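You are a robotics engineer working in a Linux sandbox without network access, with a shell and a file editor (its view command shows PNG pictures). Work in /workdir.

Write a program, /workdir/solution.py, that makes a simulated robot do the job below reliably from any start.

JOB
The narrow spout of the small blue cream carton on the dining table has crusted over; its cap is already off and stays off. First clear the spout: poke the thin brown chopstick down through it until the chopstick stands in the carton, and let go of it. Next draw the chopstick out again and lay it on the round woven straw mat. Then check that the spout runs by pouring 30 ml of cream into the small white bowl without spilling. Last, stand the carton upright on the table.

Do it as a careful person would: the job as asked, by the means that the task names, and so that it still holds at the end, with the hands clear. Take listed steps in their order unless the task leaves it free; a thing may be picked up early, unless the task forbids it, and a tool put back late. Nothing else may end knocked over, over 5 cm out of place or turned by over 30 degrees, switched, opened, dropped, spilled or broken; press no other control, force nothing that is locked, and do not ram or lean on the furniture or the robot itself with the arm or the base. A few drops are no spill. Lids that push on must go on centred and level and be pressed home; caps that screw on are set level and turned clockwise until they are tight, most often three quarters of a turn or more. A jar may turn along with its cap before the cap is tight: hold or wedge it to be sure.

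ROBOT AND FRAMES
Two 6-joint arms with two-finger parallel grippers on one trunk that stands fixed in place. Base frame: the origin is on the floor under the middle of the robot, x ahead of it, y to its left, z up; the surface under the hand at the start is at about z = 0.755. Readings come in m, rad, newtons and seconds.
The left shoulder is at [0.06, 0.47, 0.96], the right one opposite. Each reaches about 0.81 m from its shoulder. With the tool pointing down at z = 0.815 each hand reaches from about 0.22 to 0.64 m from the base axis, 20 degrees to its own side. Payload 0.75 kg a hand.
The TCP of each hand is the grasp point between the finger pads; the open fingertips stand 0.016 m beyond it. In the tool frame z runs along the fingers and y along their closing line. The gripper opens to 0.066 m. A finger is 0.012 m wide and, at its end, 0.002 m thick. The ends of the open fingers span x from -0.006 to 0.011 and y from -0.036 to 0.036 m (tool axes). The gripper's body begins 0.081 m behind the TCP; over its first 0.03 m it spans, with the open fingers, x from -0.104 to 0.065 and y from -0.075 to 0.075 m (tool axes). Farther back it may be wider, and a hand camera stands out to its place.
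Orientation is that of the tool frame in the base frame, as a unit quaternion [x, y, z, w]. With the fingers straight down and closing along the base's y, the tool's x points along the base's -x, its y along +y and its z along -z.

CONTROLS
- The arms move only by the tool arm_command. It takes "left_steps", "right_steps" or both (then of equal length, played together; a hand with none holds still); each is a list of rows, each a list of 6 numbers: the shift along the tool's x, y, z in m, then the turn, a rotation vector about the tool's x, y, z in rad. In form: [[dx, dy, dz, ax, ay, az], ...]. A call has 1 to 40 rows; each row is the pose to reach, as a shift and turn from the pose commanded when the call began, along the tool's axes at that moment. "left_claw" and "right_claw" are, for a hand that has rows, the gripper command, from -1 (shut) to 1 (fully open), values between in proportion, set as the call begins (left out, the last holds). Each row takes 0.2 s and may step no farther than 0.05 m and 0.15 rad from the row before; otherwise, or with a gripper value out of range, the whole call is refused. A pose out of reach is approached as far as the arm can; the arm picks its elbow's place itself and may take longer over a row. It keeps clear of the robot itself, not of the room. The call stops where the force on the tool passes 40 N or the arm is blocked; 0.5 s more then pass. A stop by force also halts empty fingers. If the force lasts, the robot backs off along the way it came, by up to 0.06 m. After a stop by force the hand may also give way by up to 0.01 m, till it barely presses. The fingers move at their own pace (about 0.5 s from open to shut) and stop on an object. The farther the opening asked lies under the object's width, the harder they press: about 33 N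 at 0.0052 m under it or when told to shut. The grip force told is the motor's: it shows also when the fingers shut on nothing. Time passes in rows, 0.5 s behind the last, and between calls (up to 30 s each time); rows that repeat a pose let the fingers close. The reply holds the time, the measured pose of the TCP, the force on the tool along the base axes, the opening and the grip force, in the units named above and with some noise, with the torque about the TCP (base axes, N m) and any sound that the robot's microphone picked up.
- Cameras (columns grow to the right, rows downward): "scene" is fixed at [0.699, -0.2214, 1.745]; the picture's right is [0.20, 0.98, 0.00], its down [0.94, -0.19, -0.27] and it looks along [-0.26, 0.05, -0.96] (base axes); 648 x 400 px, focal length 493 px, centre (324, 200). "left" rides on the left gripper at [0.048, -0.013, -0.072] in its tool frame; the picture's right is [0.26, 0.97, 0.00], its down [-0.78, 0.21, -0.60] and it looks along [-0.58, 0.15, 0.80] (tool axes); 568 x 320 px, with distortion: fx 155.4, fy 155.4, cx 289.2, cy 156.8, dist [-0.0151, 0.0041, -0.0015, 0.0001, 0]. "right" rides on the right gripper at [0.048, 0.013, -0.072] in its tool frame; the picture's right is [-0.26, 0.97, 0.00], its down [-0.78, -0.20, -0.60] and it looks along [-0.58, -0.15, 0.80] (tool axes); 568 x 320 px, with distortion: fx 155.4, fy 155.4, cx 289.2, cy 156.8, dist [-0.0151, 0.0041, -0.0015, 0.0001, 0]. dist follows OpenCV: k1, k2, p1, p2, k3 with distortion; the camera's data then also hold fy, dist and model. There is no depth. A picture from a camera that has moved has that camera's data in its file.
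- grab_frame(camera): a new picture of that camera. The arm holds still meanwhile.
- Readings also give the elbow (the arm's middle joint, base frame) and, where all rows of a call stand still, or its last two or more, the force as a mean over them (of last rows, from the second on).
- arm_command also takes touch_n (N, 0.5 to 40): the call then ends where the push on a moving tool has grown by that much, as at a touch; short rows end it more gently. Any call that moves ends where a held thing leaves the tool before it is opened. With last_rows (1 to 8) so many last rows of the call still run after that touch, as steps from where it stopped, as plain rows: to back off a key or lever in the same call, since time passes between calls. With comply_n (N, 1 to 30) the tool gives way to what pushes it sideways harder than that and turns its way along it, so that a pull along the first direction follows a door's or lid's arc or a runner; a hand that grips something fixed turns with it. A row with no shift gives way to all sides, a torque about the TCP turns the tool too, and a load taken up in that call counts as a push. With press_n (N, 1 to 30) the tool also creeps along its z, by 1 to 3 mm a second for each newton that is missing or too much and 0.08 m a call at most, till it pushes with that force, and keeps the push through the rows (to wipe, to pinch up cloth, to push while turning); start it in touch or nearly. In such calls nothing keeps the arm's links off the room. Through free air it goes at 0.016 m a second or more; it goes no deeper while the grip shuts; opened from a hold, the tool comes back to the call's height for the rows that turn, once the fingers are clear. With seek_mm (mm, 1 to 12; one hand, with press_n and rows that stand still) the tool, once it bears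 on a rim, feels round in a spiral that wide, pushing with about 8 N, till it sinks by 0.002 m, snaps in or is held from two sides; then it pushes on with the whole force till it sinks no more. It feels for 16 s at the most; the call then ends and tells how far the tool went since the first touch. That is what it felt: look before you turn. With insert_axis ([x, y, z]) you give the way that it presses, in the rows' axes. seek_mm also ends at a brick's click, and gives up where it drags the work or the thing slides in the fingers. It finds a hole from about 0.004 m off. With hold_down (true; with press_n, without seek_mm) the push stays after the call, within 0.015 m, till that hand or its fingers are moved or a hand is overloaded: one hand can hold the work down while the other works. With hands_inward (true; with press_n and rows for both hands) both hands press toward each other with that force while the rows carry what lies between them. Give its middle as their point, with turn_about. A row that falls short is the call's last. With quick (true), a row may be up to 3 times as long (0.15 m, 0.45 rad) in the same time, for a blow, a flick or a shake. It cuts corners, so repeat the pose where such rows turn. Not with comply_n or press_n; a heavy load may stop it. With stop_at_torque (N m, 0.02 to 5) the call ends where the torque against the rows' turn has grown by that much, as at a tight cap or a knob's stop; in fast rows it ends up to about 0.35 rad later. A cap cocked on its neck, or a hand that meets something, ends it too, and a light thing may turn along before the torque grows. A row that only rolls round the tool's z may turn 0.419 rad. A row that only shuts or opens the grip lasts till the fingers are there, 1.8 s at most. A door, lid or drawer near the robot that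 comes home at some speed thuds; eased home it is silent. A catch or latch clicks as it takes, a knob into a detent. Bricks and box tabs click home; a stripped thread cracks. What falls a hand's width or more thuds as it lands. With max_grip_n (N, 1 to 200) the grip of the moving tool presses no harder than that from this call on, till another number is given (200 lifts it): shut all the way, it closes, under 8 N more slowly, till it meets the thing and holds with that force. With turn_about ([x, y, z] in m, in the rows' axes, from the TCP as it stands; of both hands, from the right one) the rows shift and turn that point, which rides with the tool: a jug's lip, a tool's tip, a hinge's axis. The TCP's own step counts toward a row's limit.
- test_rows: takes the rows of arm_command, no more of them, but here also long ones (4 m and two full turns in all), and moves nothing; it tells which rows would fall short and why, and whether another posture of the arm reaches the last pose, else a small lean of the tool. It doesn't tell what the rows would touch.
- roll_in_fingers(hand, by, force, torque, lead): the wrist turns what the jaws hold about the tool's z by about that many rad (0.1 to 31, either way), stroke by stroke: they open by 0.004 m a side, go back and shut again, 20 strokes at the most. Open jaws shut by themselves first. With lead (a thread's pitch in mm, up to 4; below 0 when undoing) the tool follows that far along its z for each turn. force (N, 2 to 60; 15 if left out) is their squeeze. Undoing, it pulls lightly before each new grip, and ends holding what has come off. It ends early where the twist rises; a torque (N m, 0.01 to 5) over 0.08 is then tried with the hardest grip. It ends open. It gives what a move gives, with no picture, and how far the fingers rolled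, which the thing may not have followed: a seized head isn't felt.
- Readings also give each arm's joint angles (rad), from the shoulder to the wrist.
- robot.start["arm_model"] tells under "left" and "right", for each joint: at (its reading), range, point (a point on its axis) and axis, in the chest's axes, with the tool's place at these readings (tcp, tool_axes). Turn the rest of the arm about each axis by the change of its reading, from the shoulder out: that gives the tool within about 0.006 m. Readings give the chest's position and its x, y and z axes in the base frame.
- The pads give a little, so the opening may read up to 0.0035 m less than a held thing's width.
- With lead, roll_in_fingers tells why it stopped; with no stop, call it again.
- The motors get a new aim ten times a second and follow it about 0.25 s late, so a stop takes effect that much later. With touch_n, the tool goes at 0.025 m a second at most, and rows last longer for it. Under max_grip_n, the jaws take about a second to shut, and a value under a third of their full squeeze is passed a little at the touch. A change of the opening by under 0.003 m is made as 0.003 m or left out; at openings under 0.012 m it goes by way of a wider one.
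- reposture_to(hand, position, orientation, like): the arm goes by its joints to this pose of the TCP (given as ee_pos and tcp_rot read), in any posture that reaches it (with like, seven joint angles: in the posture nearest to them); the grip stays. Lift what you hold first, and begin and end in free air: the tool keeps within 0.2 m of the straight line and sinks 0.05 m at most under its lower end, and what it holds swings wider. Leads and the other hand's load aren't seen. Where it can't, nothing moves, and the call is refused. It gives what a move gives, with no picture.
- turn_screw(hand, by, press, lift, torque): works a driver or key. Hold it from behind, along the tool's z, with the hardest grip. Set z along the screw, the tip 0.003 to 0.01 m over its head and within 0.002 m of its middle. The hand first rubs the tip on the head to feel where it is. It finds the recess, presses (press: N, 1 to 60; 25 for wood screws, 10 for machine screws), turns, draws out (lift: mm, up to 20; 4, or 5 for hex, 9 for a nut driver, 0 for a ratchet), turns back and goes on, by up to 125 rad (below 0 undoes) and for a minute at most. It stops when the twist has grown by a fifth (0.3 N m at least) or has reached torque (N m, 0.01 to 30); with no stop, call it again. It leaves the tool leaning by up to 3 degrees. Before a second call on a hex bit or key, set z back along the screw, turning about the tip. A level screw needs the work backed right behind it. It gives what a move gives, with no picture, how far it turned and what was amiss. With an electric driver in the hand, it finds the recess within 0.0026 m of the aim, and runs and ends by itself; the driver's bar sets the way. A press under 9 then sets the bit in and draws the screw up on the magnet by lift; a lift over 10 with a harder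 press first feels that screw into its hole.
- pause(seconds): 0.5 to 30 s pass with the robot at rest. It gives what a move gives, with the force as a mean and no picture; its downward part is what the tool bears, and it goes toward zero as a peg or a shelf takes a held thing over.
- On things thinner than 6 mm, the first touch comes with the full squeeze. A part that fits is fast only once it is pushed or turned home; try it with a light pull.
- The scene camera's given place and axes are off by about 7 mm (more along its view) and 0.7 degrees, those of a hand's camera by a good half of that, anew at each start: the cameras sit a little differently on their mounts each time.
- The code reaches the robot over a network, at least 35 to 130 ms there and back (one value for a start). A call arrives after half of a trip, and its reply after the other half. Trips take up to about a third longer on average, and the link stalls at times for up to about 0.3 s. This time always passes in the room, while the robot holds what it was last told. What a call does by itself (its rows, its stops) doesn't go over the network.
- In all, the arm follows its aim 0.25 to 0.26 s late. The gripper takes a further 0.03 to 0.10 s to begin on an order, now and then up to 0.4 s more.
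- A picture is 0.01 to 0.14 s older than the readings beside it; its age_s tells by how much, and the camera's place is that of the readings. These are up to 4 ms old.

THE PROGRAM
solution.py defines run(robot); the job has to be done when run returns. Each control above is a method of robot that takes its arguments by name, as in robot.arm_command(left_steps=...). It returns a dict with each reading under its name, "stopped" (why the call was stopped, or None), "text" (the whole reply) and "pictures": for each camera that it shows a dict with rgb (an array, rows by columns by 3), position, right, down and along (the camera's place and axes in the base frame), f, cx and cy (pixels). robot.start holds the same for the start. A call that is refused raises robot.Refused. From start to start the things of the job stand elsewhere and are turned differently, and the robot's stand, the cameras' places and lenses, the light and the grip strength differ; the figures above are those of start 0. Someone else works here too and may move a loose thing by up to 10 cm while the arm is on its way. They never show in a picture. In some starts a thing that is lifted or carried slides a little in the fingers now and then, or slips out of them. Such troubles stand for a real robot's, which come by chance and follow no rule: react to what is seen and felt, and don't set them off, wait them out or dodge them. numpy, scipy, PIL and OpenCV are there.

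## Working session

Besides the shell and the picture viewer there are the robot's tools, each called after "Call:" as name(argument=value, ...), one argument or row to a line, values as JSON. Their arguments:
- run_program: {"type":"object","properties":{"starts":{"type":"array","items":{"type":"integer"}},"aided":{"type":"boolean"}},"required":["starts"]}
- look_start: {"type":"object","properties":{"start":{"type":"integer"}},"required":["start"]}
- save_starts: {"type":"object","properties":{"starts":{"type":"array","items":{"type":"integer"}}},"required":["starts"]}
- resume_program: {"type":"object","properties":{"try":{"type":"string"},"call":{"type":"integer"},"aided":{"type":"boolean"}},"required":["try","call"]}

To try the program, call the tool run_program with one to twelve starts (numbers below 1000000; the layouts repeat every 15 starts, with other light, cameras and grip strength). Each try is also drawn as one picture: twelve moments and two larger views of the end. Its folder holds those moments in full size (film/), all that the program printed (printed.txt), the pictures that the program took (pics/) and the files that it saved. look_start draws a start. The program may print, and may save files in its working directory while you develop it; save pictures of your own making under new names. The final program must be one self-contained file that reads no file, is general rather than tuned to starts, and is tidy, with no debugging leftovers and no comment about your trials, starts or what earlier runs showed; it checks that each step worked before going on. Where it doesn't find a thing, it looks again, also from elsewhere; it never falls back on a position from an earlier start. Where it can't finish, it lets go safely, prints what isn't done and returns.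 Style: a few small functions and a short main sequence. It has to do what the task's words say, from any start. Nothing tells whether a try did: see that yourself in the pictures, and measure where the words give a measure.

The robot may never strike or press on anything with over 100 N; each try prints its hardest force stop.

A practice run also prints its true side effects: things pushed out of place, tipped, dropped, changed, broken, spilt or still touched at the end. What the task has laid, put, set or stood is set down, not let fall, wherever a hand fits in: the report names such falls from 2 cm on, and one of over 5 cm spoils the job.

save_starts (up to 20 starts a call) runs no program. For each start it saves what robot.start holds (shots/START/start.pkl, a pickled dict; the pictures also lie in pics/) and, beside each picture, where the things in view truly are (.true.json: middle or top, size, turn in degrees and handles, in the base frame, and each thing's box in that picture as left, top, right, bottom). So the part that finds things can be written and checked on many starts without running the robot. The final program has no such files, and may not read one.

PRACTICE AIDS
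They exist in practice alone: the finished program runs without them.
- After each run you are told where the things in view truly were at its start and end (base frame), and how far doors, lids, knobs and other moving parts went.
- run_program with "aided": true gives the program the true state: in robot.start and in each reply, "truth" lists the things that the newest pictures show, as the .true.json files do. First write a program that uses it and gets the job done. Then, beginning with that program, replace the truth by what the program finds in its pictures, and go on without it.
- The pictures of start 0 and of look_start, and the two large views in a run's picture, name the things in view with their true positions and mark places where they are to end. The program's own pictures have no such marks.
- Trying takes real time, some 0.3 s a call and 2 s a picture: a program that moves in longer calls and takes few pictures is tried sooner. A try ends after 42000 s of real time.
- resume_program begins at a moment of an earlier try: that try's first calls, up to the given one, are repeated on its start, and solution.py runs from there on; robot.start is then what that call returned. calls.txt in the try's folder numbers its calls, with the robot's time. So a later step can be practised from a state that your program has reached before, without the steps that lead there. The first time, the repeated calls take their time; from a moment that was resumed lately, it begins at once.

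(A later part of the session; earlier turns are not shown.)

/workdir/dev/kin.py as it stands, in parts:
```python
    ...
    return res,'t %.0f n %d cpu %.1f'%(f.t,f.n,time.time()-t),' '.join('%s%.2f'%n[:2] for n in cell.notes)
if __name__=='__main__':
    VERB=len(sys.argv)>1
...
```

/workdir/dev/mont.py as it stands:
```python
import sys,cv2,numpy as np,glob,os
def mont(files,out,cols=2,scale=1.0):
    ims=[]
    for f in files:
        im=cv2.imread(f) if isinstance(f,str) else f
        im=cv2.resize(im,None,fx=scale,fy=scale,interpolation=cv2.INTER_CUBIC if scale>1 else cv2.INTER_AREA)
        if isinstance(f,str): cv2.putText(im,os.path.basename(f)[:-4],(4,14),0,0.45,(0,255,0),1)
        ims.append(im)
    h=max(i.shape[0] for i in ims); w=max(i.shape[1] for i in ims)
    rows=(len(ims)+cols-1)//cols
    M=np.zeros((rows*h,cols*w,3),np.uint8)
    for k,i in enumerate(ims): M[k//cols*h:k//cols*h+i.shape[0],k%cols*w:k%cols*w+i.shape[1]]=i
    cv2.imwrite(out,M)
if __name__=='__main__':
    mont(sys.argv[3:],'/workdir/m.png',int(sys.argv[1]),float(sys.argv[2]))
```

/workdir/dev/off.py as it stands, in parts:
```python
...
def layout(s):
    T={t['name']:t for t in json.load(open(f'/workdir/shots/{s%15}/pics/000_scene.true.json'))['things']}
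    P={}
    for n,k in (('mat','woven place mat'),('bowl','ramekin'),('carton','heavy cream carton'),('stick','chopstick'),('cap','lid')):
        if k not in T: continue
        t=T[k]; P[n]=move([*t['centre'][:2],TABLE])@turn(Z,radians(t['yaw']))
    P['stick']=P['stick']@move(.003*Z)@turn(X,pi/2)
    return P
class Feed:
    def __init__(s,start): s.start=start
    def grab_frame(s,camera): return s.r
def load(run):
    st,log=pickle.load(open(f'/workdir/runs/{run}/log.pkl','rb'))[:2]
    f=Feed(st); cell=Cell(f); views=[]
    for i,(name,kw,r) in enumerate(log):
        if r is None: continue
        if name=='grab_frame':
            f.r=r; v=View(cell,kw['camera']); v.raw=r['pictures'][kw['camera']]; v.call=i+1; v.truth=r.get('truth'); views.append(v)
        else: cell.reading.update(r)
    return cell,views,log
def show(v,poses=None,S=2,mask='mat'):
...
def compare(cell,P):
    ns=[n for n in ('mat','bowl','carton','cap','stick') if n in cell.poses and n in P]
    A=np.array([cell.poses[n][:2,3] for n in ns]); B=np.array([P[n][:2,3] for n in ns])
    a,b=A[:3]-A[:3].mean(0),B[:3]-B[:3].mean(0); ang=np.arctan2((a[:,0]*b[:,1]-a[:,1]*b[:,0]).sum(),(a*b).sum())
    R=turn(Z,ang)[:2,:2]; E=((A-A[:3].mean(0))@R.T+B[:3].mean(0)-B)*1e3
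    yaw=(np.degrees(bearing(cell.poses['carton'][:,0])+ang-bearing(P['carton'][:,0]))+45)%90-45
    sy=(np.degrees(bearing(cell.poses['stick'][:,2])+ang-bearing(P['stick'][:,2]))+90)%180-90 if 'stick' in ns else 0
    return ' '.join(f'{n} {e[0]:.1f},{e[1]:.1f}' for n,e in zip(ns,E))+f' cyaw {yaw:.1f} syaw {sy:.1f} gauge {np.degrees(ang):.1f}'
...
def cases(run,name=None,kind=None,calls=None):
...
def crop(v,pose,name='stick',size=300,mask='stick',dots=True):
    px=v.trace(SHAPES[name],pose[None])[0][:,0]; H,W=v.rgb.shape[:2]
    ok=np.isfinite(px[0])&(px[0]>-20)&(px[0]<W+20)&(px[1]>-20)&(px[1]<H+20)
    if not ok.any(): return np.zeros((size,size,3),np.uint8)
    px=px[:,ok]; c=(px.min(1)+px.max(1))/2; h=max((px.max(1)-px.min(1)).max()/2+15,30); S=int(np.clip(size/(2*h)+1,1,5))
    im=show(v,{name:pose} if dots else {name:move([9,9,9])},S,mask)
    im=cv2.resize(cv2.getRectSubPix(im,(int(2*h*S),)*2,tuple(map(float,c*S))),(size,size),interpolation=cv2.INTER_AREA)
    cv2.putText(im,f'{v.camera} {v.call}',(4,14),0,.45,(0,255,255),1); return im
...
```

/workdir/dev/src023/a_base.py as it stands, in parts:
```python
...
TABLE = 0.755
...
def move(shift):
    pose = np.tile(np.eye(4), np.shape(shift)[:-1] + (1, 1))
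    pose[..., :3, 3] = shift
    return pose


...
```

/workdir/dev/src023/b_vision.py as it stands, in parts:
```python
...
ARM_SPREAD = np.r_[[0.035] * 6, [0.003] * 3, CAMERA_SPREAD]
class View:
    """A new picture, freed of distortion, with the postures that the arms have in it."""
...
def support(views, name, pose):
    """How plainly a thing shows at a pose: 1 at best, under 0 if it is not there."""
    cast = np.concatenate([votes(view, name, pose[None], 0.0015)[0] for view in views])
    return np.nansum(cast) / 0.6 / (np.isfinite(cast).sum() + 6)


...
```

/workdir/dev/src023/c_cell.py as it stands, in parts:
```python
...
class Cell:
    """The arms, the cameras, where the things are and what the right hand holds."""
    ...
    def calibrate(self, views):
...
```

```bash
cd /workdir/runs; for s in 46 47 48 53; do echo == $s; awk '$1>=70 && $1<=115' 023_start$s/verbose.txt | cut -c1-130; done; echo; awk '$1>=195' 023_start46/verbose.txt | cut -c1-130 | grep -v " tip "
```

```text
== 46
70 settle stick 0.70 [ 0.4297 -0.2392  0.757 ] z [ 0.05 -1.    0.  ] err [ 7. -0. -1.] tilt 0
71 choose right cost 0.00 q [ 0.71  0.51  1.37 -0.    1.29 -0.93]
76 settle stick 0.56 [ 0.4302 -0.2392  0.7579] z [ 0.06 -1.    0.  ] err [ 7. -0. -0.] tilt 0
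76 choose right cost 0.00 q [ 0.71  0.51  1.37 -0.    1.29 -0.94]
83 settle stick 0.41 [ 0.4302 -0.2392  0.758 ] z [ 0.06 -1.    0.  ] err [ 7. -0. -0.] tilt 0
87 take stick width 0.0046
87 choose right cost 0.14 q [ 0.66  0.7   1.44  0.    1.05 -1.  ]
88 STOPPED stopped in row 11 (right hand): the held thing left the tool; the commanded pose is now the measured one
88 FAILURE poke_spout the right arm did not arrive: stopped in row 11 (right hand): the held thing left the tool; the commanded po
94 settle stick -0.46 [ 0.4298 -0.2545  0.758 ] z [-0.06  1.    0.  ] err [-63.  29.   0.] tilt 23
94 settle stick 0.37 [ 0.4973 -0.2331  0.758 ] z [ 0.06 -1.    0.  ] err [ 4. 50.  0.] tilt 23
95 choose right cost 0.00 q [ 0.64  0.72  0.99 -0.    1.45 -1.01]
101 settle stick 0.59 [ 0.4996 -0.273   0.758 ] z [ 0.04 -1.    0.  ] err [ 7. 10.  0.] tilt 23
101 choose right cost 0.00 q [ 0.57  0.64  1.14 -0.    1.39 -1.05]
108 settle stick 0.33 [ 0.4983 -0.2831  0.7579] z [ 0.06 -1.    0.  ] err [ 5. -0. -0.] tilt 23
108 settle stick 0.29 [ 0.5008 -0.3099  0.7581] z [ 0.04 -1.    0.  ] err [  8. -27.   0.] tilt 23
112 take stick width 0.0044
112 choose right cost 0.07 q [ 0.56  0.8   1.26 -0.    1.12 -1.07]
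113 choose right cost 0.02 q [ 0.33  0.77  0.81  1.57  1.01 -1.59]
114 choose left cost 0.16 q [-0.94  0.8   0.91 -2.35 -0.59  2.1 ]
== 47
70 settle stick 0.70 [ 0.4298 -0.3477  0.758 ] z [0.24 0.97 0.  ] err [-6. -7. -0.] tilt 0
71 choose right cost 0.00 q [0.12 0.1  1.99 0.04 1.   1.9 ]
76 settle stick 0.44 [ 0.4318 -0.3462  0.758 ] z [0.28 0.96 0.  ] err [-4. -5.  0.] tilt 0
76 choose right cost 0.00 q [0.12 0.1  2.   0.04 1.   1.95]
82 settle stick -0.25 [ 0.4343 -0.3469  0.758 ] z [0.24 0.97 0.  ] err [52. 19.  0.] tilt 67
82 settle stick 0.14 [ 0.3814 -0.3687  0.7575] z [0.29 0.96 0.  ] err [-1. -3. -0.] tilt 67
82 settle stick 0.29 [ 0.3058 -0.58    0.7582] z [ 0. -1.  0.] err [ -76. -214.    0.] tilt 67
82 settle stick -0.17 [ 0.3621 -0.191   0.865 ] z [ 0.23 -0.15  0.96] err [-20. 175. 107.] tilt 67
84 FAILURE poke_spout the fingers missed the stick
91 settle stick -0.30 [ 0.4362 -0.306   0.758 ] z [0.2  0.98 0.  ] err [54. 60. -0.] tilt 67
91 settle stick 0.26 [ 0.3884 -0.3234  0.758 ] z [0.26 0.97 0.  ] err [ 6. 43.  0.] tilt 67
92 choose right cost 0.00 q [ 0.21 -0.01  2.14  0.04  0.96  2.02]
97 settle stick 0.46 [ 0.389  -0.3235  0.758 ] z [0.27 0.96 0.  ] err [ 7. 42.  0.] tilt 67
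97 choose right cost 0.00 q [ 0.21 -0.01  2.14  0.04  0.96  2.03]
104 settle stick 0.20 [ 0.3891 -0.3236  0.7581] z [0.27 0.96 0.  ] err [ 7. 42.  0.] tilt 67
104 settle stick 0.27 [ 0.3715 -0.3867  0.7584] z [0.27 0.96 0.  ] err [-10. -21.   0.] tilt 67
104 settle stick 0.08 [ 0.3748 -0.1954  0.8682] z [0.12 0.01 0.99] err [ -7. 171. 110.] tilt 67
109 take stick width 0.0044
109 choose right cost 0.31 q [0.2  0.3  2.16 0.05 0.63 2.01]
110 choose right cost 0.02 q [ 0.29 -0.2   2.23 -1.26 -1.13  1.01]
111 choose left cost 0.07 q [-1.36  0.73  0.92  0.53  0.72 -0.63]
114 choose left cost 0.00 q [-0.9   0.69  0.98 -0.71  0.92  1.08]
== 48
70 settle stick 0.43 [ 0.4294 -0.3201  0.758 ] z [0.36 0.93 0.  ] err [3. 3. 0.] tilt 0
71 choose right cost 0.00 q [ 0.5   0.44  1.49  0.02  1.24 -0.69]
76 settle stick 0.44 [ 0.4302 -0.3225  0.758 ] z [0.33 0.94 0.  ] err [4. 0. 0.] tilt 0
76 choose right cost 0.00 q [ 0.5   0.43  1.5   0.02  1.23 -0.72]
83 settle stick -0.30 [ 0.417  -0.3603  0.758 ] z [0.33 0.94 0.  ] err [ 16. -90.   0.] tilt 67
83 settle stick 0.13 [ 0.3747 -0.3392  0.758 ] z [0.36 0.93 0.  ] err [-26. -69.   0.] tilt 67
83 settle stick 0.13 [ 0.3747 -0.3392  0.758 ] z [0.36 0.93 0.  ] err [-26. -69.   0.] tilt 67
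83 settle stick 0.03 [ 0.3955 -0.1092  0.8653] z [0.19 0.19 0.96] err [ -5. 161. 107.] tilt 67
86 FAILURE poke_spout the fingers missed the stick
93 settle stick -0.45 [ 0.417  -0.3603  0.758 ] z [0.33 0.94 0.  ] err [ 16. -90.   0.] tilt 67
93 settle stick 0.30 [ 0.3764 -0.3378  0.7579] z [0.36 0.93 0.  ] err [-25. -68.  -0.] tilt 67
94 choose right cost 0.00 q [ 0.17 -0.06  2.21  0.02  1.02  2.11]
99 settle stick 0.20 [ 0.3907 -0.3005  0.758 ] z [0.35 0.94 0.  ] err [-10. -31.  -0.] tilt 67
99 settle stick 0.39 [ 0.403  -0.2688  0.758 ] z [0.35 0.94 0.  ] err [ 2.  1. -0.] tilt 67
99 choose right cost 0.00 q [0.36 0.07 2.05 0.02 1.06 2.3 ]
105 settle stick 0.20 [ 0.4029 -0.2687  0.758 ] z [0.36 0.93 0.  ] err [ 2.  1. -0.] tilt 67
105 settle stick 0.23 [ 0.4032 -0.2686  0.758 ] z [0.35 0.94 0.  ] err [ 2.  1. -0.] tilt 67
110 take stick width 0.0044
110 choose right cost 0.21 q [0.33 0.36 2.07 0.02 0.73 2.27]
111 choose right cost 0.02 q [ 0.47 -0.    2.01 -1.17 -0.88  0.99]
112 choose left cost 0.00 q [-1.32  0.51  1.29 -2.27 -0.94  1.77]
115 choose left cost 0.00 q [-0.75  0.53  1.26 -0.88  0.89  1.23]
== 53
70 settle stick 0.33 [ 0.3957 -0.2226  0.7577] z [0.09 1.   0.  ] err [-2.  1. -0.] tilt 0
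70 settle stick 0.24 [ 0.4019 -0.231   0.758 ] z [0.17 0.99 0.  ] err [ 4. -7.  0.] tilt 0
70 settle stick -0.40 [ 0.4579 -0.1461  0.8686] z [-0.05  0.08  1.  ] err [ 60.  78. 111.] tilt 0
71 choose right cost 0.00 q [ 0.48  0.17  1.91 -0.07  1.07  2.13]
76 settle stick 0.30 [ 0.3955 -0.2226  0.7578] z [0.09 1.   0.  ] err [-2.  1. -0.] tilt 0
76 settle stick 0.26 [ 0.396  -0.2206  0.7577] z [0.09 1.   0.  ] err [-2.  3. -0.] tilt 0
76 settle stick -0.29 [ 0.446  -0.1445  0.8644] z [0.21 0.21 0.96] err [ 48.  79. 106.] tilt 0
76 choose right cost 0.00 q [ 0.49  0.17  1.91 -0.07  1.07  2.13]
83 settle stick -0.42 [ 0.391  -0.2483  0.758 ] z [0.11 0.99 0.  ] err [38. 52.  0.] tilt 67
83 settle stick 0.32 [ 0.351  -0.298   0.7577] z [0.08 1.   0.  ] err [-2.  2. -0.] tilt 67
83 settle stick -0.29 [ 0.4456 -0.1363  0.8646] z [-0.19 -0.21  0.96] err [ 93. 164. 107.] tilt 67
83 FAILURE poke_spout the stick has been moved
90 settle stick 0.09 [ 0.3507 -0.2959  0.7579] z [0.09 1.   0.  ] err [-2.  4. -0.] tilt 67
90 settle stick 0.14 [ 0.3511 -0.294   0.7578] z [0.09 1.   0.  ] err [-2.  6. -0.] tilt 67
90 settle stick 0.14 [ 0.3511 -0.294   0.7578] z [0.09 1.   0.  ] err [-2.  6. -0.] tilt 67
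90 settle stick -0.18 [ 0.4446 -0.1439  0.8646] z [0.21 0.21 0.96] err [ 92. 156. 107.] tilt 67
94 settle stick 0.34 [ 0.3507 -0.2979  0.7582] z [0.09 1.   0.  ] err [-2.  2.  0.] tilt 67
94 settle stick 0.36 [ 0.3508 -0.296   0.758 ] z [0.09 1.   0.  ] err [-2.  4.  0.] tilt 67
95 choose right cost 0.00 q [ 0.33 -0.04  2.17 -0.07  1.01  1.97]
100 settle stick 0.48 [ 0.3507 -0.2979  0.7582] z [0.09 1.   0.  ] err [-2.  2.  0.] tilt 67
100 choose right cost 0.00 q [ 0.33 -0.04  2.18 -0.07  1.01  1.97]
106 settle stick 0.24 [ 0.3505 -0.2939  0.7578] z [0.09 1.   0.  ] err [-2.  6. -0.] tilt 67
106 settle stick 0.27 [ 0.3509 -0.292   0.7579] z [0.09 1.   0.  ] err [-2.  8. -0.] tilt 67
111 take stick width 0.0045
111 choose right cost 0.55 q [ 0.29  0.29  2.21 -0.06  0.65  1.93]
112 choose right cost 0.02 q [ 0.37  0.1   1.89 -1.37 -1.01  1.09]
113 choose left cost 0.00 q [-1.26  0.7   0.95 -2.36 -0.96  2.05]

196 settle stick 0.69 [0.5473 0.1206 0.8599] z [-0.34 -0.94  0.02] err [ 4. -2. -1.] tilt 27
196 choose right cost 0.02 q [ 0.74  0.87  1.05  0.76  0.57 -1.03]
207 settle stick 0.87 [0.5532 0.1236 0.7611] z [-0.34 -0.94  0.  ] err [ 6. -1. -1.] tilt 23
207 lay_stick DONE t 294
211 settle carton 0.66 [ 0.6355 -0.0896  0.755 ] z [0. 0. 1.] err [ 6. -1.  1.] tilt 0
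215 settle bowl 0.91 [ 0.638  -0.2406  0.755 ] z [0. 0. 1.] err [ 7. -1. -0.] tilt 0
216 choose right cost 0.10 q [0.52 0.6  1.7  2.78 0.51 0.25]
221 settle carton 0.66 [ 0.6355 -0.0894  0.755 ] z [0. 0. 1.] err [ 6. -0.  1.] tilt 0
221 choose right cost 0.10 q [0.53 0.6  1.71 2.83 0.51 0.22]
228 settle carton 0.55 [ 0.635  -0.0889  0.755 ] z [0. 0. 1.] err [5. 0. 1.] tilt 0
233 STOPPED stopped in row 5 (right hand): the held thing left the tool; the commanded pose is now the measured one
233 FAILURE pour_cream the right arm did not arrive: stopped in row 5 (right hand): the held thing left the tool; the commanded po
240 settle carton 0.11 [ 0.6346 -0.0919  0.755 ] z [0. 0. 1.] err [  7. -10.  -0.] tilt 0
240 settle carton 0.42 [ 0.6357 -0.0846  0.755 ] z [0. 0. 1.] err [ 8. -3. -0.] tilt 0
244 settle bowl 0.85 [ 0.638  -0.2408  0.755 ] z [0. 0. 1.] err [ 7. -1. -0.] tilt 0
245 choose right cost 0.10 q [0.42 0.65 1.61 2.23 0.61 0.67]
251 settle carton 0.60 [ 0.6342 -0.083   0.755 ] z [0. 0. 1.] err [ 6. -1.  1.] tilt 0
251 choose right cost 0.10 q [0.44 0.64 1.63 2.29 0.59 0.62]
257 settle carton 0.55 [ 0.6339 -0.0831  0.755 ] z [0. 0. 1.] err [ 6. -1.  1.] tilt 0
262 take carton width 0.0538
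266 settle bowl 0.84 [ 0.6379 -0.2407  0.755 ] z [0. 0. 1.] err [ 7. -1. -0.] tilt 0
268 choose right cost 0.30 q [0.49 0.83 1.34 2.22 0.49 0.74]
273 settle bowl 0.89 [ 0.6378 -0.2404  0.755 ] z [0. 0. 1.] err [ 7. -0. -0.] tilt 0
275 settle carton 0.31 [ 0.7082 -0.3221  0.8068] z [-0.01 -0.01  1.  ] err [ 5.  0. -2.] tilt 1
275 choose right cost 0.21 q [-0.04  0.96  1.01  1.44  1.06  1.26]
280 settle bowl 0.90 [ 0.6376 -0.2405  0.755 ] z [0. 0. 1.] err [ 7. -0. -0.] tilt 0
282 settle carton 0.25 [ 0.7207 -0.303   0.8005] z [-0.   -0.01  1.  ] err [ 6.  2. -2.] tilt 1
282 choose right cost 0.21 q [0.05 0.87 1.2  1.65 0.74 1.16]
289 settle carton 0.20 [ 0.7329 -0.32    0.8041] z [-0.68  0.6   0.42] err [12.  1. -3.] tilt 66
292 settle carton 0.23 [ 0.7361 -0.3204  0.8069] z [-0.7   0.6   0.38] err [13.  2. -4.] tilt 69
295 settle carton 0.31 [ 0.7424 -0.3134  0.8054] z [-0.74  0.55  0.38] err [17.  4. -4.] tilt 70
344 pour_cream DONE t 425
346 choose right cost 0.15 q [0.05 0.84 1.2  1.65 0.74 1.16]
349 choose right cost 0.00 q [0.51 0.7  1.24 1.01 0.36 1.95]
360 settle carton -0.09 [ 0.6278 -0.0854  0.7574] z [-0.01 -0.    1.  ] err [18. 20.  3.] tilt 0
360 settle carton 0.57 [ 0.6142 -0.1065  0.755 ] z [0. 0. 1.] err [ 5. -0.  1.] tilt 0
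361 stand_carton DONE t 449
cpu 23.761430195 calls 361
```

```bash
cd /workdir/runs; cat 023_start41/verbose.txt | cut -c1-130 | grep -v "choose\|spout" ; echo; awk '$1>=280' 023_start46/verbose.txt | cut -c1-130
```

```text
66 settle stick 0.32 [ 0.3662 -0.2814  0.7567] z [0.46 0.89 0.  ] err [  3. -14.  -1.] tilt 0
66 find_things DONE t 141
70 settle stick 0.68 [ 0.366  -0.279   0.7578] z [0.46 0.89 0.  ] err [  3. -12.  -0.] tilt 0
76 settle bowl -0.33 [ 0.6515 -0.3142  0.755 ] z [0. 0. 1.] err [  3. -17.   0.] tilt 0
76 settle bowl 0.15 [ 0.7725 -0.327   0.755 ] z [0. 0. 1.] err [125. -30.   0.] tilt 0
76 settle bowl 0.13 [0.5879 0.1051 0.755 ] z [0. 0. 1.] err [-60. 402.   0.] tilt 0
76 settle stick 0.74 [ 0.3666 -0.2794  0.7575] z [0.46 0.89 0.  ] err [  4. -12.  -0.] tilt 0
82 settle stick 0.67 [ 0.366  -0.279   0.7579] z [0.46 0.89 0.  ] err [  3. -12.  -0.] tilt 0
86 take stick width 0.0044
96 settle carton 0.11 [ 0.5373 -0.1644  0.755 ] z [0. 0. 1.] err [  7. -15.   1.] tilt 0
96 settle carton 0.11 [ 0.5373 -0.1643  0.755 ] z [0. 0. 1.] err [  7. -15.   1.] tilt 0
96 settle carton 0.11 [ 0.5373 -0.1643  0.755 ] z [0. 0. 1.] err [  7. -15.   1.] tilt 0
108 settle carton 0.13 [ 0.5377 -0.1643  0.755 ] z [0. 0. 1.] err [  8. -15.   1.] tilt 0
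108 settle carton 0.13 [ 0.5386 -0.1633  0.755 ] z [0. 0. 1.] err [  9. -14.   1.] tilt 0
108 settle carton 0.13 [ 0.5386 -0.1633  0.755 ] z [0. 0. 1.] err [  9. -14.   1.] tilt 0
119 settle carton 0.14 [ 0.5378 -0.1642  0.755 ] z [0. 0. 1.] err [  8. -15.   1.] tilt 0
119 settle carton 0.11 [ 0.5373 -0.1599  0.755 ] z [0. 0. 1.] err [  7. -11.   1.] tilt 0
119 settle carton 0.11 [ 0.5373 -0.1599  0.755 ] z [0. 0. 1.] err [  7. -11.   1.] tilt 0
121 thread_stick in -0.0255 miss 0.0009 true [  1.  -1. -26.]
131 settle bowl -0.19 [ 0.6537 -0.3157  0.755 ] z [0. 0. 1.] err [  6. -19.  -0.] tilt 0
131 settle bowl 0.68 [ 0.6454 -0.3949  0.755 ] z [0. 0. 1.] err [ -3. -98.   0.] tilt 0
131 settle stick 0.53 [ 0.5376 -0.1653  0.869 ] z [-0. -0.  1.] err [  6. -15.  -0.] tilt 90
135 settle stick 0.54 [ 0.5377 -0.1653  0.869 ] z [-0.01 -0.    1.  ] err [  6. -15.  -0.] tilt 90
141 settle stick 0.38 [ 0.5397 -0.1646  0.869 ] z [0.01 0.01 1.  ] err [  8. -15.   0.] tilt 90
148 settle stick 0.19 [ 0.5398 -0.1648  0.869 ] z [0.01 0.01 1.  ] err [  8. -15.  -0.] tilt 90
148 settle stick 0.16 [ 0.5936 -0.222   0.758 ] z [0.05 1.   0.  ] err [  62.  -72. -111.] tilt 90
148 settle stick 0.54 [ 0.5412 -0.1644  0.8657] z [-0.23 -0.09  0.97] err [  9. -14.  -3.] tilt 90
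153 take stick width 0.0030
156 settle stick 0.67 [ 0.5013 -0.186   1.0196] z [-0.15 -0.1   0.98] err [  2. -15.  -3.] tilt 99
162 settle mat 0.84 [0.5727 0.1276 0.755 ] z [0. 0. 1.] err [  9. -16.   0.] tilt 0
165 settle stick 0.58 [0.579  0.1138 0.8385] z [-0.51 -0.84  0.19] err [ 20. -25.  -6.] tilt 68
170 settle bowl -0.17 [ 0.6454 -0.3949  0.755 ] z [0. 0. 1.] err [ -3. -98.  -0.] tilt 0
170 settle bowl 0.49 [ 0.7817 -0.3466  0.755 ] z [0. 0. 1.] err [134. -50.   0.] tilt 0
170 settle mat 0.75 [0.5726 0.1279 0.755 ] z [0. 0. 1.] err [  9. -16.   0.] tilt 0
173 settle stick 0.76 [0.5695 0.1202 0.8397] z [-0.78 -0.62  0.04] err [ 14. -29.  -4.] tilt 68
184 settle stick 0.83 [0.5683 0.1387 0.7621] z [-0.76 -0.65  0.  ] err [  6. -16.   0.] tilt 67
184 lay_stick DONE t 294
188 settle carton 0.86 [ 0.5369 -0.1638  0.755 ] z [0. 0. 1.] err [  7. -15.   1.] tilt 0
192 settle bowl 0.03 [ 0.7945 -0.3413  0.755 ] z [0. 0. 1.] err [146. -44.   0.] tilt 0
192 settle bowl 0.41 [ 0.6505 -0.315   0.755 ] z [0. 0. 1.] err [  2. -18.   0.] tilt 0
198 settle bowl -0.24 [ 0.6502 -0.3151  0.755 ] z [0. 0. 1.] err [  2. -18.   0.] tilt 0
198 settle bowl -0.01 [ 0.7691 -0.319   0.755 ] z [0. 0. 1.] err [121. -22.   0.] tilt 0
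198 settle bowl 0.15 [0.8425 0.164  0.755 ] z [0. 0. 1.] err [195. 461.   0.] tilt 0
198 settle carton 0.78 [ 0.5356 -0.1652  0.755 ] z [0. 0. 1.] err [  6. -16.   1.] tilt 0
205 settle carton 0.57 [ 0.5367 -0.1652  0.755 ] z [0. 0. 1.] err [  7. -16.   1.] tilt 0
209 take carton width 0.0533
213 settle bowl -0.28 [ 0.6487 -0.3128  0.755 ] z [0. 0. 1.] err [  1. -16.   0.] tilt 0
213 settle bowl 0.09 [ 0.6038 -0.4348  0.755 ] z [0. 0. 1.] err [ -44. -138.    0.] tilt 0
213 settle bowl 0.14 [0.5793 0.0966 0.755 ] z [0. 0. 1.] err [-69. 394.   0.] tilt 0
217 settle bowl -0.28 [ 0.6487 -0.3128  0.755 ] z [0. 0. 1.] err [  1. -16.   0.] tilt 0
217 settle bowl 0.09 [ 0.6038 -0.4348  0.755 ] z [0. 0. 1.] err [ -44. -138.    0.] tilt 0
217 settle bowl 0.24 [0.58  0.096 0.755] z [0. 0. 1.] err [-68. 393.   0.] tilt 0
221 settle bowl -0.28 [ 0.6487 -0.3128  0.755 ] z [0. 0. 1.] err [  1. -16.   0.] tilt 0
221 settle bowl -0.03 [ 0.614 -0.38   0.755] z [0. 0. 1.] err [-34. -83.   0.] tilt 0
221 settle bowl 0.00 [0.5873 0.0846 0.755 ] z [0. 0. 1.] err [-61. 382.   0.] tilt 0
225 settle bowl 0.00 [ 0.6505 -0.315   0.755 ] z [0. 0. 1.] err [  2. -18.   0.] tilt 0
225 settle bowl 0.40 [ 0.746  -0.2622  0.755 ] z [0. 0. 1.] err [98. 35.  0.] tilt 0
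232 settle bowl -0.35 [ 0.7476 -0.2654  0.755 ] z [0. 0. 1.] err [100.  32.   0.] tilt 0
232 settle bowl 0.68 [ 0.6506 -0.3157  0.755 ] z [0. 0. 1.] err [  3. -19.   0.] tilt 0
239 settle bowl 0.33 [ 0.6487 -0.3156  0.755 ] z [0. 0. 1.] err [  1. -19.   0.] tilt 0
239 settle bowl 0.33 [ 0.6485 -0.3157  0.755 ] z [0. 0. 1.] err [  1. -19.   0.] tilt 0
246 settle bowl 0.25 [ 0.6474 -0.3159  0.755 ] z [0. 0. 1.] err [ -1. -19.   0.] tilt 0
246 settle bowl 0.25 [ 0.645  -0.3162  0.755 ] z [0. 0. 1.] err [ -3. -19.   0.] tilt 0
254 tip to 66.0 is 65.5 ml 0.0 t 372
257 tip to 67.5 is 66.9 ml 0.0 t 376
260 tip to 69.0 is 69.2 ml 0.0 t 379
263 tip to 70.5 is 70.5 ml 0.0 t 382
266 tip to 72.0 is 72.0 ml 0.0 t 386
269 tip to 73.5 is 73.4 ml 0.0 t 389
272 tip to 75.0 is 75.3 ml 0.0 t 392
275 tip to 76.5 is 76.6 ml 0.0 t 395
278 tip to 78.0 is 77.9 ml 0.0 t 399
281 tip to 79.5 is 79.8 ml 0.0 t 402
284 tip to 81.0 is 81.1 ml 0.0 t 405
287 tip to 82.5 is 82.3 ml 0.0 t 409
290 tip to 84.0 is 84.0 ml 0.0 t 412
293 tip to 85.5 is 85.5 ml 0.0 t 416
296 tip to 87.0 is 87.0 ml 0.0 t 419
299 tip to 88.5 is 88.4 ml 6.0 t 422
302 tip to 88.5 is 88.5 ml 9.5 t 425
305 tip to 88.5 is 88.5 ml 10.8 t 427
308 tip to 88.5 is 88.6 ml 15.5 t 430
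311 tip to 81.5 is 81.5 ml 18.0 t 436
314 tip to 89.8 is 89.8 ml 26.8 t 440
317 tip to 82.8 is 82.8 ml 24.5 t 445
320 tip to 90.3 is 89.9 ml 30.2 t 449
323 tip to 83.3 is 83.7 ml 27.2 t 455
326 tip to 90.6 is 89.0 ml 26.5 t 458
329 tip to 83.6 is 83.8 ml 27.5 t 464
332 tip to 90.9 is 90.8 ml 33.8 t 467
335 tip to 83.9 is 84.0 ml 34.0 t 473
338 tip to 66.0 is 65.7 ml 32.0 t 478
339 pour_cream DONE t 482
355 settle carton 0.54 [ 0.5317 -0.165   0.7568] z [-0.   -0.01  1.  ] err [  3. -17.   2.] tilt 0
356 stand_carton DONE t 507
cpu 32.523970578 calls 356

280 settle bowl 0.90 [ 0.6376 -0.2405  0.755 ] z [0. 0. 1.] err [ 7. -0. -0.] tilt 0
282 settle carton 0.25 [ 0.7207 -0.303   0.8005] z [-0.   -0.01  1.  ] err [ 6.  2. -2.] tilt 1
282 choose right cost 0.21 q [0.05 0.87 1.2  1.65 0.74 1.16]
289 settle carton 0.20 [ 0.7329 -0.32    0.8041] z [-0.68  0.6   0.42] err [12.  1. -3.] tilt 66
289 tip to 66.0 is 65.1 ml 0.0 t 363
292 settle carton 0.23 [ 0.7361 -0.3204  0.8069] z [-0.7   0.6   0.38] err [13.  2. -4.] tilt 69
292 tip to 67.5 is 67.4 ml 0.0 t 366
295 settle carton 0.31 [ 0.7424 -0.3134  0.8054] z [-0.74  0.55  0.38] err [17.  4. -4.] tilt 70
295 tip to 69.0 is 67.7 ml 0.0 t 370
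298 tip to 70.5 is 69.8 ml 0.0 t 373
301 tip to 72.0 is 71.8 ml 0.0 t 376
304 tip to 73.5 is 73.4 ml 0.0 t 379
307 tip to 75.0 is 75.1 ml 0.0 t 382
310 tip to 76.5 is 76.2 ml 0.0 t 385
313 tip to 78.0 is 77.6 ml 0.0 t 388
316 tip to 79.5 is 79.5 ml 0.0 t 391
319 tip to 81.0 is 81.0 ml 0.0 t 394
322 tip to 82.5 is 82.4 ml 2.0 t 398
325 tip to 84.0 is 84.2 ml 0.0 t 401
328 tip to 85.5 is 85.4 ml 10.2 t 404
331 tip to 85.5 is 85.3 ml 0.0 t 406
334 tip to 85.5 is 85.2 ml 16.0 t 409
337 tip to 85.5 is 85.6 ml 25.2 t 411
340 tip to 78.5 is 78.6 ml 30.2 t 417
343 tip to 66.0 is 66.1 ml 30.0 t 421
344 pour_cream DONE t 425
346 choose right cost 0.15 q [0.05 0.84 1.2  1.65 0.74 1.16]
349 choose right cost 0.00 q [0.51 0.7  1.24 1.01 0.36 1.95]
360 settle carton -0.09 [ 0.6278 -0.0854  0.7574] z [-0.01 -0.    1.  ] err [18. 20.  3.] tilt 0
360 settle carton 0.57 [ 0.6142 -0.1065  0.755 ] z [0. 0. 1.] err [ 5. -0.  1.] tilt 0
361 stand_carton DONE t 449
cpu 23.761430195 calls 361
```

```bash
cd /workdir/dev && export OMP_NUM_THREADS=1 OPENBLAS_NUM_THREADS=1 && cat > v11.py <<'E'
from off import *
run='/workdir/runs/023_start41'
ims=[]
for c,cell,V in cases(run,'bowl',None,[76,131,192,239]):
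    P=move([.6506,-.3150,TABLE])
    print(c['call'],[(v.camera,round(support([v],'bowl',P),2)) for v in V])
    for v in V: ims.append(crop(v,P,'bowl',size=300,mask='bowl'))
v=[v for v in V if v.camera=='scene'][0]
mont(ims,'/workdir/m.png',6)
cv2.imwrite('/workdir/m2.png',show(v,None,2))
E
python v11.py
```

```text
76 [('right', np.float64(-0.24)), ('scene', np.float64(0.0)), ('left', np.float64(-0.38))]
131 [('left', np.float64(-0.43)), ('right', np.float64(0.0)), ('scene', np.float64(0.45))]
192 [('scene', np.float64(0.0)), ('left', np.float64(-0.38)), ('right', np.float64(0.76))]
239 [('scene', np.float64(0.33)), ('right', np.float64(0.0)), ('left', np.float64(0.0))]
```

View /workdir/m.png

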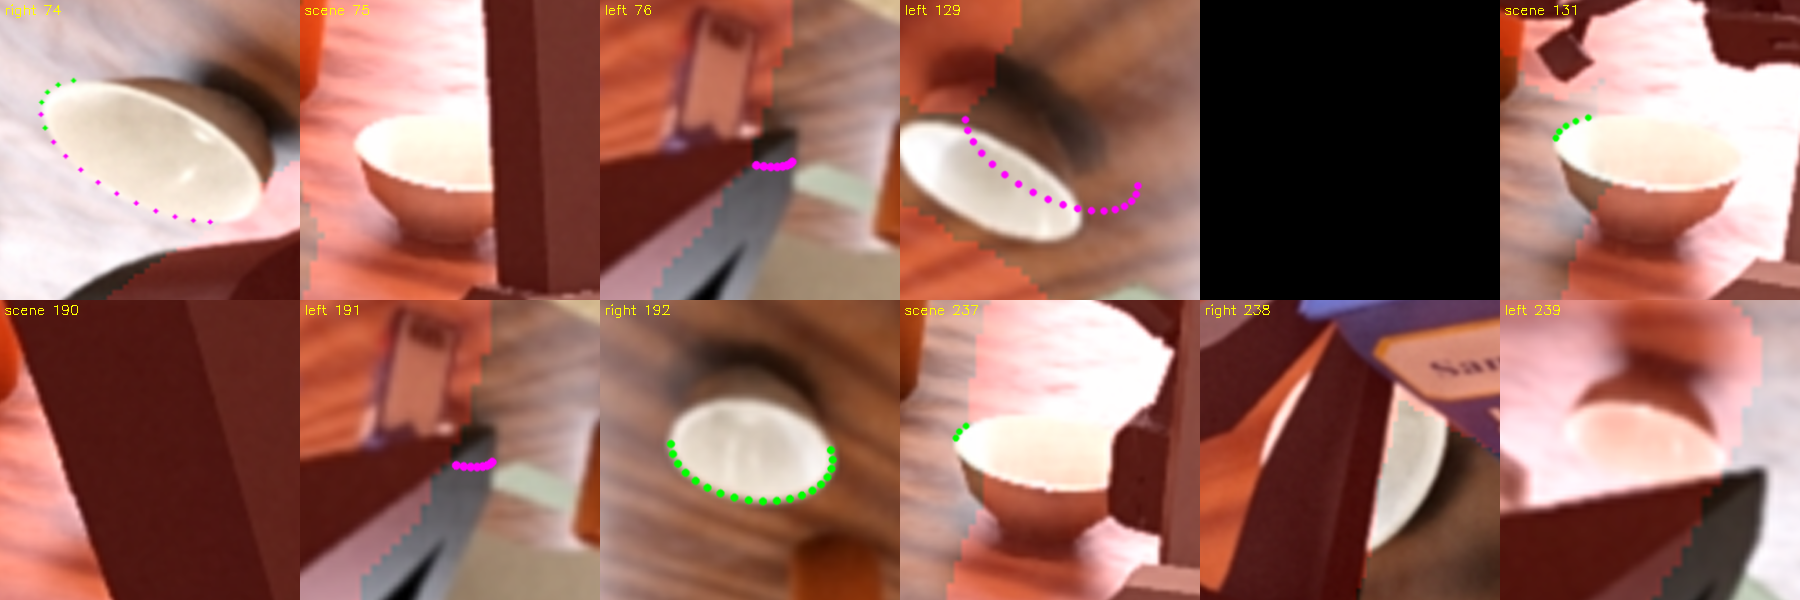

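View /workdir/m2.png

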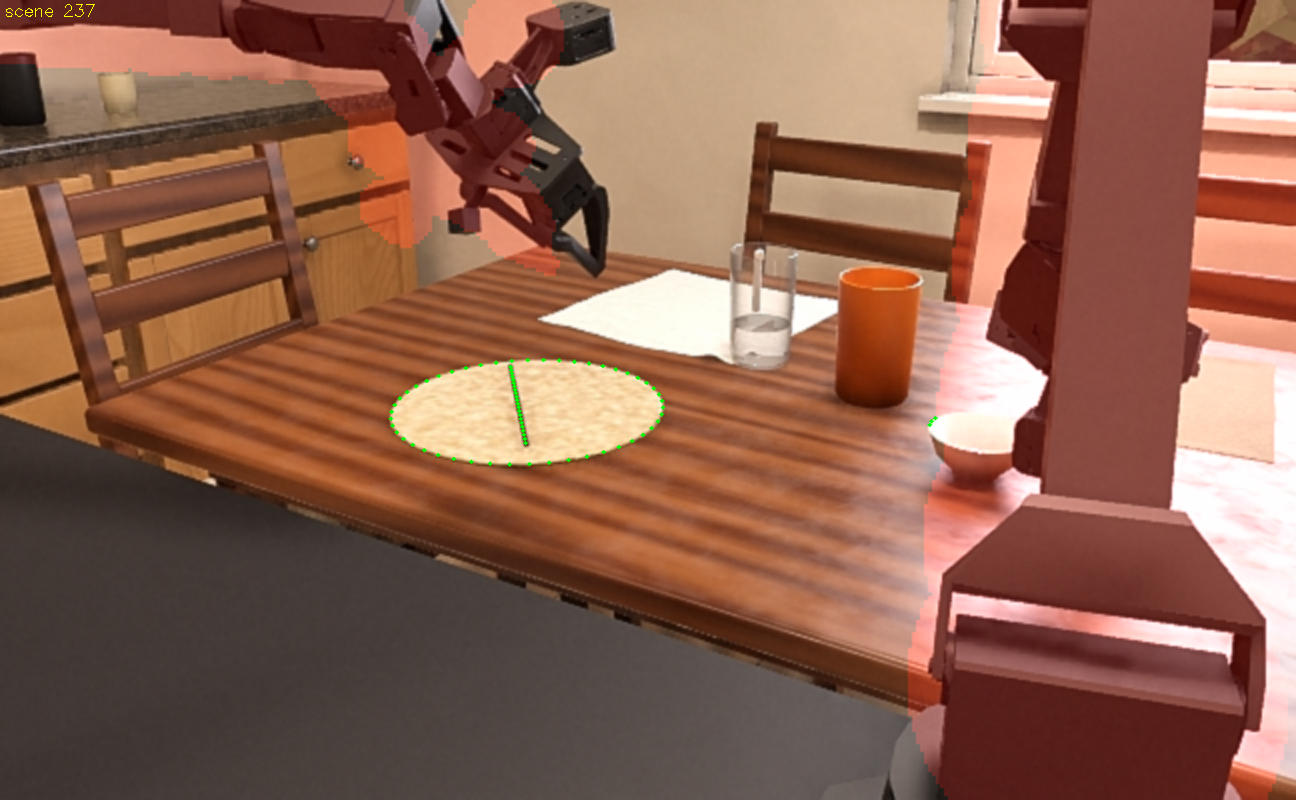

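```bash
cd /workdir/dev && export OMP_NUM_THREADS=1 OPENBLAS_NUM_THREADS=1 && cat > cal.py <<'E'
from off import *
from multiprocessing import Pool
def survey_views(run):
    st,log=pickle.load(open(run+'/log.pkl','rb'))[:2]
    f=Feed(st); cell=Cell(f); views=[]; n=0
    for i,(name,kw,r) in enumerate(log):
        if r is None: continue
        if name=='grab_frame':
            f.r=r; v=View(cell,kw['camera']); v.call=i+1; views.append(v); n+=kw['camera']=='scene'
            if n==3: break
        else: cell.reading.update(r)
    return cell,views[-1:]+views[:-1]
def one(run):
    try: cell,V=survey_views(run)
    except Exception as e: return run+' '+repr(e)
    t=time.process_time()
    try: cell.calibrate(V); ok=''
    except Failure as e: ok='FAIL %s'%e
    t=time.process_time()-t
    s=int(run.split('start')[1])
    out='%s n%d %.0fs %s'%(run[-11:],len(V),t,ok)
    for cam in ('scene','left','right'):
        W=[v for v in V if v.camera==cam]
        out+=' %s %s'%(cam[0],'/'.join('%.0f'%(100*support(W,n,cell.poses[n])) for n in ('mat','carton','bowl','stick') if n in cell.poses))
    if 'stick' in cell.poses: out+=' | '+compare(cell,layout(s))
    out+=' | L %.1f R %.1f'%tuple(np.abs(cell.errors[k]/ARM_SPREAD).max() for k in ('left','right'))+' cam %s'%V[0].mount[:3,3]
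    return out
if __name__=='__main__':
    runs=sum((sorted(glob.glob(f'/workdir/runs/{p}*')) for p in sys.argv[1:]),[])
    with Pool(2) as p:
        for o in p.imap(one,runs): print(o,flush=True)
E
python cal.py 015 021 023
```

```text
015_start17 n25 12s  s 96/72/81/92 l 83/72/88/75 r 97/66/63/50 | mat -0.0,0.6 bowl 0.3,-0.6 carton -0.2,-0.0 cap 1.3,-2.1 stick -0.7,0.8 cyaw 0.6 syaw -0.3 gauge 0.8 | L 1.5 R 1.3 cam [-0.15 -0.35  1.51]
015_start20 n25 12s  s 96/85/56/76 l 89/53/91/76 r 98/57/83/66 | mat -0.1,0.5 bowl -0.3,-0.7 carton 0.4,0.2 cap 1.1,-2.3 stick -1.4,-0.7 cyaw 0.4 syaw 0.5 gauge 0.1 | L 1.2 R 0.8 cam [-0.19 -0.37  1.36]
015_start21 n25 12s  s 96/58/94/92 l 90/80/73/48 r 97/74/44/89 | mat 0.2,0.4 bowl 0.0,0.3 carton -0.2,-0.7 cap 1.7,0.1 stick 0.7,0.7 cyaw 0.6 syaw 0.2 gauge -0.3 | L 1.3 R 1.6 cam [ 0.37 -0.19  1.75]
015_start22 n25 13s  s 96/78/92/88 l 90/78/83/76 r 98/74/95/83 | mat 0.4,0.5 bowl 0.2,-0.6 carton -0.7,0.1 cap 1.2,-1.9 stick -0.1,-0.3 cyaw -0.4 syaw -0.2 gauge -0.2 | L 0.8 R 0.4 cam [0.2  0.11 1.72]
015_start23 n25 13s  s 95/91/90/45 l 92/77/77/32 r 97/68/54/31 | mat 0.2,-0.2 bowl 0.2,0.2 carton -0.4,0.0 cap 1.0,-1.3 stick -1.6,0.9 cyaw 0.3 syaw -0.8 gauge -0.5 | L 1.3 R 2.2 cam [0.44 0.53 1.5 ]
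015_start24 n25 13s  s 89/65/94/84 l 77/50/86/18 r 92/61/45/33 | mat 0.0,0.4 bowl 0.2,-0.2 carton -0.2,-0.1 cap 1.3,-2.7 stick -1.3,0.2 cyaw 1.4 syaw -0.1 gauge -0.4 | L 3.0 R 1.1 cam [0.5  0.04 2.11]
015_start25 n25 12s  s 81/80/91/75 l 78/73/87/29 r 45/41/80/45 | mat 0.3,1.0 bowl 0.3,-0.6 carton -0.6,-0.3 cap -0.3,-1.3 stick -1.6,1.2 cyaw 0.7 syaw -0.5 gauge -0.5 | L 1.5 R 1.6 cam [0.88 0.27 1.48]
015_start26 n25 12s  s 92/91/90/42 l 93/72/88/74 r 97/81/71/46 | mat -0.2,0.3 bowl -0.0,-0.5 carton 0.2,0.2 cap 0.5,-1.3 stick -0.3,1.4 cyaw -0.2 syaw 0.2 gauge -0.3 | L 2.0 R 2.4 cam [-0.04 -1.09  1.4 ]
015_start27 n25 12s  s 96/44/94/92 l 87/74/58/81 r 98/62/33/70 | mat -0.1,1.3 bowl -0.4,-0.5 carton 0.6,-0.8 cap 0.5,-1.3 stick -1.0,-0.1 cyaw 0.3 syaw -0.3 gauge 0.4 | L 1.7 R 1.7 cam [ 0.43 -0.11  1.77]
015_start28 n25 12s  s 96/96/94/87 l 85/54/57/81 r 98/77/49/74 | mat -0.4,0.8 bowl -0.1,-0.9 carton 0.6,0.0 cap 1.4,-2.4 stick -0.4,0.0 cyaw 0.4 syaw 0.4 gauge 0.8 | L 1.3 R 1.2 cam [ 0.55 -0.11  1.79]
015_start29 n25 13s  s 75/53/93/45 l 64/54/64/64 r 97/71/72/84 | mat -0.1,0.6 bowl 0.2,-0.7 carton -0.2,0.1 cap 0.4,-1.7 stick -2.0,0.9 cyaw -0.7 syaw 0.3 gauge 0.2 | L 2.4 R 0.7 cam [0.69 0.28 2.02]
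015_start31 n25 13s  s 90/68/92/66 l 82/52/47/64 r 98/61/64/55 | mat -0.0,0.1 bowl -0.0,-0.6 carton 0.1,0.5 cap 0.6,-1.0 stick -1.7,-0.0 cyaw 0.7 syaw -0.7 gauge 0.1 | L 2.8 R 1.3 cam [0.31 0.16 1.74]
021_start32 n21 12s  s 94/88/67/84 l 91/78/75/47 r 98/72/68/62 | mat 0.1,0.9 bowl 0.3,-0.6 carton -0.4,-0.3 cap 0.8,-2.6 stick -1.1,-1.0 cyaw -0.3 syaw -0.2 gauge 0.5 | L 1.4 R 1.3 cam [-0.67 -0.91  1.76]
021_start33 n21 12s  s 94/85/90/-3 l 91/80/71/47 r 98/74/66/46 | mat -0.0,0.0 bowl 0.1,-0.1 carton -0.0,0.0 cap 1.0,-2.4 stick -1.0,-1.8 cyaw -0.2 syaw -0.4 gauge -0.6 | L 2.1 R 0.8 cam [0.91 0.95 2.01]
021_start34 n21 11s  s 96/74/94/58 l 90/35/96/91 r 98/57/96/63 | mat 0.1,0.2 bowl -0.3,-0.4 carton 0.1,0.2 cap 0.4,-1.9 stick 1.9,-0.7 cyaw 0.6 syaw 0.2 gauge -0.0 | L 1.2 R 1.3 cam [ 0.63 -0.3   1.73]
021_start35 n28 14s  s 93/75/93/91 l 95/50/76/92 r 97/64/91/46 | mat -0.0,0.0 bowl -0.2,-0.4 carton 0.3,0.4 cap 0.9,-3.7 stick -1.6,-0.8 cyaw -1.3 syaw 0.8 gauge -0.1 | L 1.2 R 1.1 cam [ 0.2  -0.1   1.73]
021_start36 n21 11s  s 57/65/93/88 l 89/66/70/52 r 97/69/23/61 | mat 0.1,0.0 bowl 0.3,-0.0 carton -0.4,-0.0 cap 1.1,-1.2 stick -0.4,1.1 cyaw 0.6 syaw 0.1 gauge -0.4 | L 1.2 R 1.5 cam [0.67 0.05 1.7 ]
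021_start37 n21 11s  s 94/73/94/92 l 87/80/94/86 r 98/76/95/87 | mat 0.3,0.2 bowl 0.2,-0.6 carton -0.6,0.3 cap 1.3,-2.6 stick 0.1,-0.4 cyaw 0.8 syaw -0.3 gauge 0.1 | L 0.8 R 1.2 cam [ 0.39 -0.19  1.76]
021_start39 n21 11s  s 88/61/92/58 l 81/46/36/33 r 98/67/30/37 | mat 0.0,0.2 bowl 0.2,-0.4 carton -0.2,0.2 cap 0.9,-2.6 stick -0.6,-1.1 cyaw 0.8 syaw -0.2 gauge -0.3 | L 3.1 R 1.1 cam [0.44 0.17 1.73]
021_start40 n21 11s  s 94/79/90/87 l 86/67/94/33 r 98/73/95/66 | mat 0.1,0.5 bowl 0.1,-0.5 carton -0.3,0.0 cap 0.4,-2.5 stick -0.7,-0.8 cyaw 0.4 syaw -0.5 gauge -0.4 | L 1.2 R 1.0 cam [1.15 0.31 1.71]
021_start41 n21 11s  s 96/85/24/88 l -18/-14/-41/-52 r 98/82/59/60 | mat -0.1,0.4 bowl -0.1,-0.4 carton 0.2,-0.0 cap 0.8,-1.8 stick -0.1,0.6 cyaw -0.3 syaw 0.3 gauge 1.0 | L 2.3 R 2.3 cam [-0.29 -0.51  1.21]
021_start42 n21 11s  s 95/50/92/92 l 93/69/61/64 r 98/68/67/77 | mat -0.1,1.1 bowl -0.3,-0.4 carton 0.4,-0.6 cap 1.1,-1.6 stick -0.9,-0.3 cyaw 0.2 syaw -0.3 gauge 0.2 | L 1.7 R 1.7 cam [0.14 0.1  2.08]
021_start43 n21 10s  s 65/69/93/87 l 90/49/47/75 r 98/73/52/74 | mat -0.1,0.3 bowl 0.3,-0.5 carton -0.3,0.1 cap 1.8,-1.6 stick 0.2,0.4 cyaw -0.5 syaw 0.5 gauge 0.4 | L 1.4 R 0.9 cam [0.73 0.21 1.73]
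021_start44 n31 13s  s 95/91/94/92 l 85/42/64/63 r 98/60/-21/58 | mat -0.1,0.3 bowl 0.7,-0.8 carton -0.5,0.5 cap 1.0,-3.7 stick -1.8,-1.5 cyaw -1.4 syaw 0.2 gauge 0.2 | L 2.0 R 1.6 cam [ 0.52 -0.22  1.73]
023_start32 n21 10s  s 94/88/65/83 l 91/75/74/50 r 98/71/66/71 | mat 0.1,1.2 bowl 0.3,-0.9 carton -0.4,-0.3 cap 0.8,-2.6 stick -1.3,-0.6 cyaw -0.2 syaw -0.2 gauge 0.5 | L 1.4 R 1.3 cam [-0.67 -0.91  1.76]
023_start35 n21 11s  s 95/76/93/91 l 91/47/75/88 r 97/59/90/52 | mat -0.1,0.2 bowl -0.2,-0.4 carton 0.3,0.1 cap 0.8,-3.0 stick -1.3,-0.7 cyaw -1.7 syaw 0.6 gauge -0.0 | L 1.2 R 1.0 cam [ 0.2  -0.1   1.73]
023_start41 n21 11s  s 96/85/22/89 l 4/-27/-50/-59 r 98/84/57/61 | mat -0.2,0.6 bowl -0.0,-0.7 carton 0.2,0.1 cap 0.8,-1.8 stick -0.8,-0.6 cyaw -0.4 syaw 0.4 gauge 0.7 | L 3.0 R 3.3 cam [-0.29 -0.51  1.21]
023_start42 n21 11s  s 95/50/92/92 l 94/69/53/67 r 98/72/62/77 | mat -0.1,1.1 bowl -0.3,-0.3 carton 0.4,-0.8 cap 1.0,-1.7 stick -1.0,0.0 cyaw 0.4 syaw -0.3 gauge 0.1 | L 1.7 R 1.7 cam [0.14 0.1  2.08]
023_start43 n21 10s  s 64/69/93/87 l 90/42/37/77 r 98/74/46/72 | mat -0.1,0.7 bowl 0.6,-0.8 carton -0.5,0.1 cap 1.3,-1.4 stick 0.3,1.2 cyaw -0.8 syaw 0.4 gauge 0.4 | L 1.3 R 0.9 cam [0.73 0.21 1.73]
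023_start44 n21 10s  s 96/96/94/92 l 81/37/41/62 r 98/71/64/78 | mat -0.1,0.6 bowl 0.2,-0.8 carton -0.1,0.2 cap 0.1,-1.9 stick -2.0,-0.3 cyaw -1.7 syaw 0.2 gauge 0.2 | L 1.6 R 0.9 cam [ 0.52 -0.22  1.73]
023_start45 n21 10s  s 87/45/92/71 l 79/30/68/75 r 96/76/24/52 | mat -0.4,0.7 bowl 0.0,-0.8 carton 0.4,0.2 cap 0.9,-2.0 stick -1.8,-1.4 cyaw -0.4 syaw 0.7 gauge -0.4 | L 1.5 R 1.6 cam [0.19 0.04 1.73]
023_start46 n21 11s  s 93/54/94/65 l 84/41/61/45 r 98/72/82/46 | mat -0.0,0.3 bowl 0.1,-0.3 carton -0.1,-0.0 cap 0.3,-2.1 stick -0.9,-2.0 cyaw 1.0 syaw -0.6 gauge -0.0 | L 2.7 R 1.3 cam [ 0.72 -0.04  1.71]
023_start47 n21 13s  s 96/83/33/77 l 77/68/73/58 r 98/69/74/52 | mat 0.2,0.9 bowl 0.3,-0.5 carton -0.4,-0.4 cap 0.9,-2.4 stick -0.8,0.2 cyaw -0.4 syaw -0.1 gauge 0.5 | L 1.4 R 1.3 cam [-0.87 -1.15  2.2 ]
023_start48 n21 10s  s 82/74/91/34 l 96/81/74/67 r 98/78/82/53 | mat 0.0,0.3 bowl 0.3,-0.4 carton -0.3,0.1 cap 1.0,-2.4 stick -0.5,-0.5 cyaw -0.3 syaw -0.4 gauge -0.6 | L 2.2 R 0.8 cam [0.65 0.35 1.6 ]
023_start49 n21 11s  s 94/74/93/88 l 90/24/95/90 r 98/56/96/73 | mat 0.1,0.7 bowl -0.2,-0.5 carton 0.2,-0.2 cap 0.4,-1.8 stick 1.2,-0.6 cyaw 2.1 syaw 0.2 gauge 0.1 | L 1.1 R 1.2 cam [ 0.73 -0.05  1.7 ]
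023_start53 n21 10s  s 94/81/90/63 l 94/75/62/21 r 98/80/74/60 | mat 0.1,0.0 bowl 0.3,-0.1 carton -0.4,0.1 cap 0.6,-2.4 stick -0.7,-0.8 cyaw -0.1 syaw -0.6 gauge -0.2 | L 1.1 R 1.9 cam [0.77 0.45 1.48]
```

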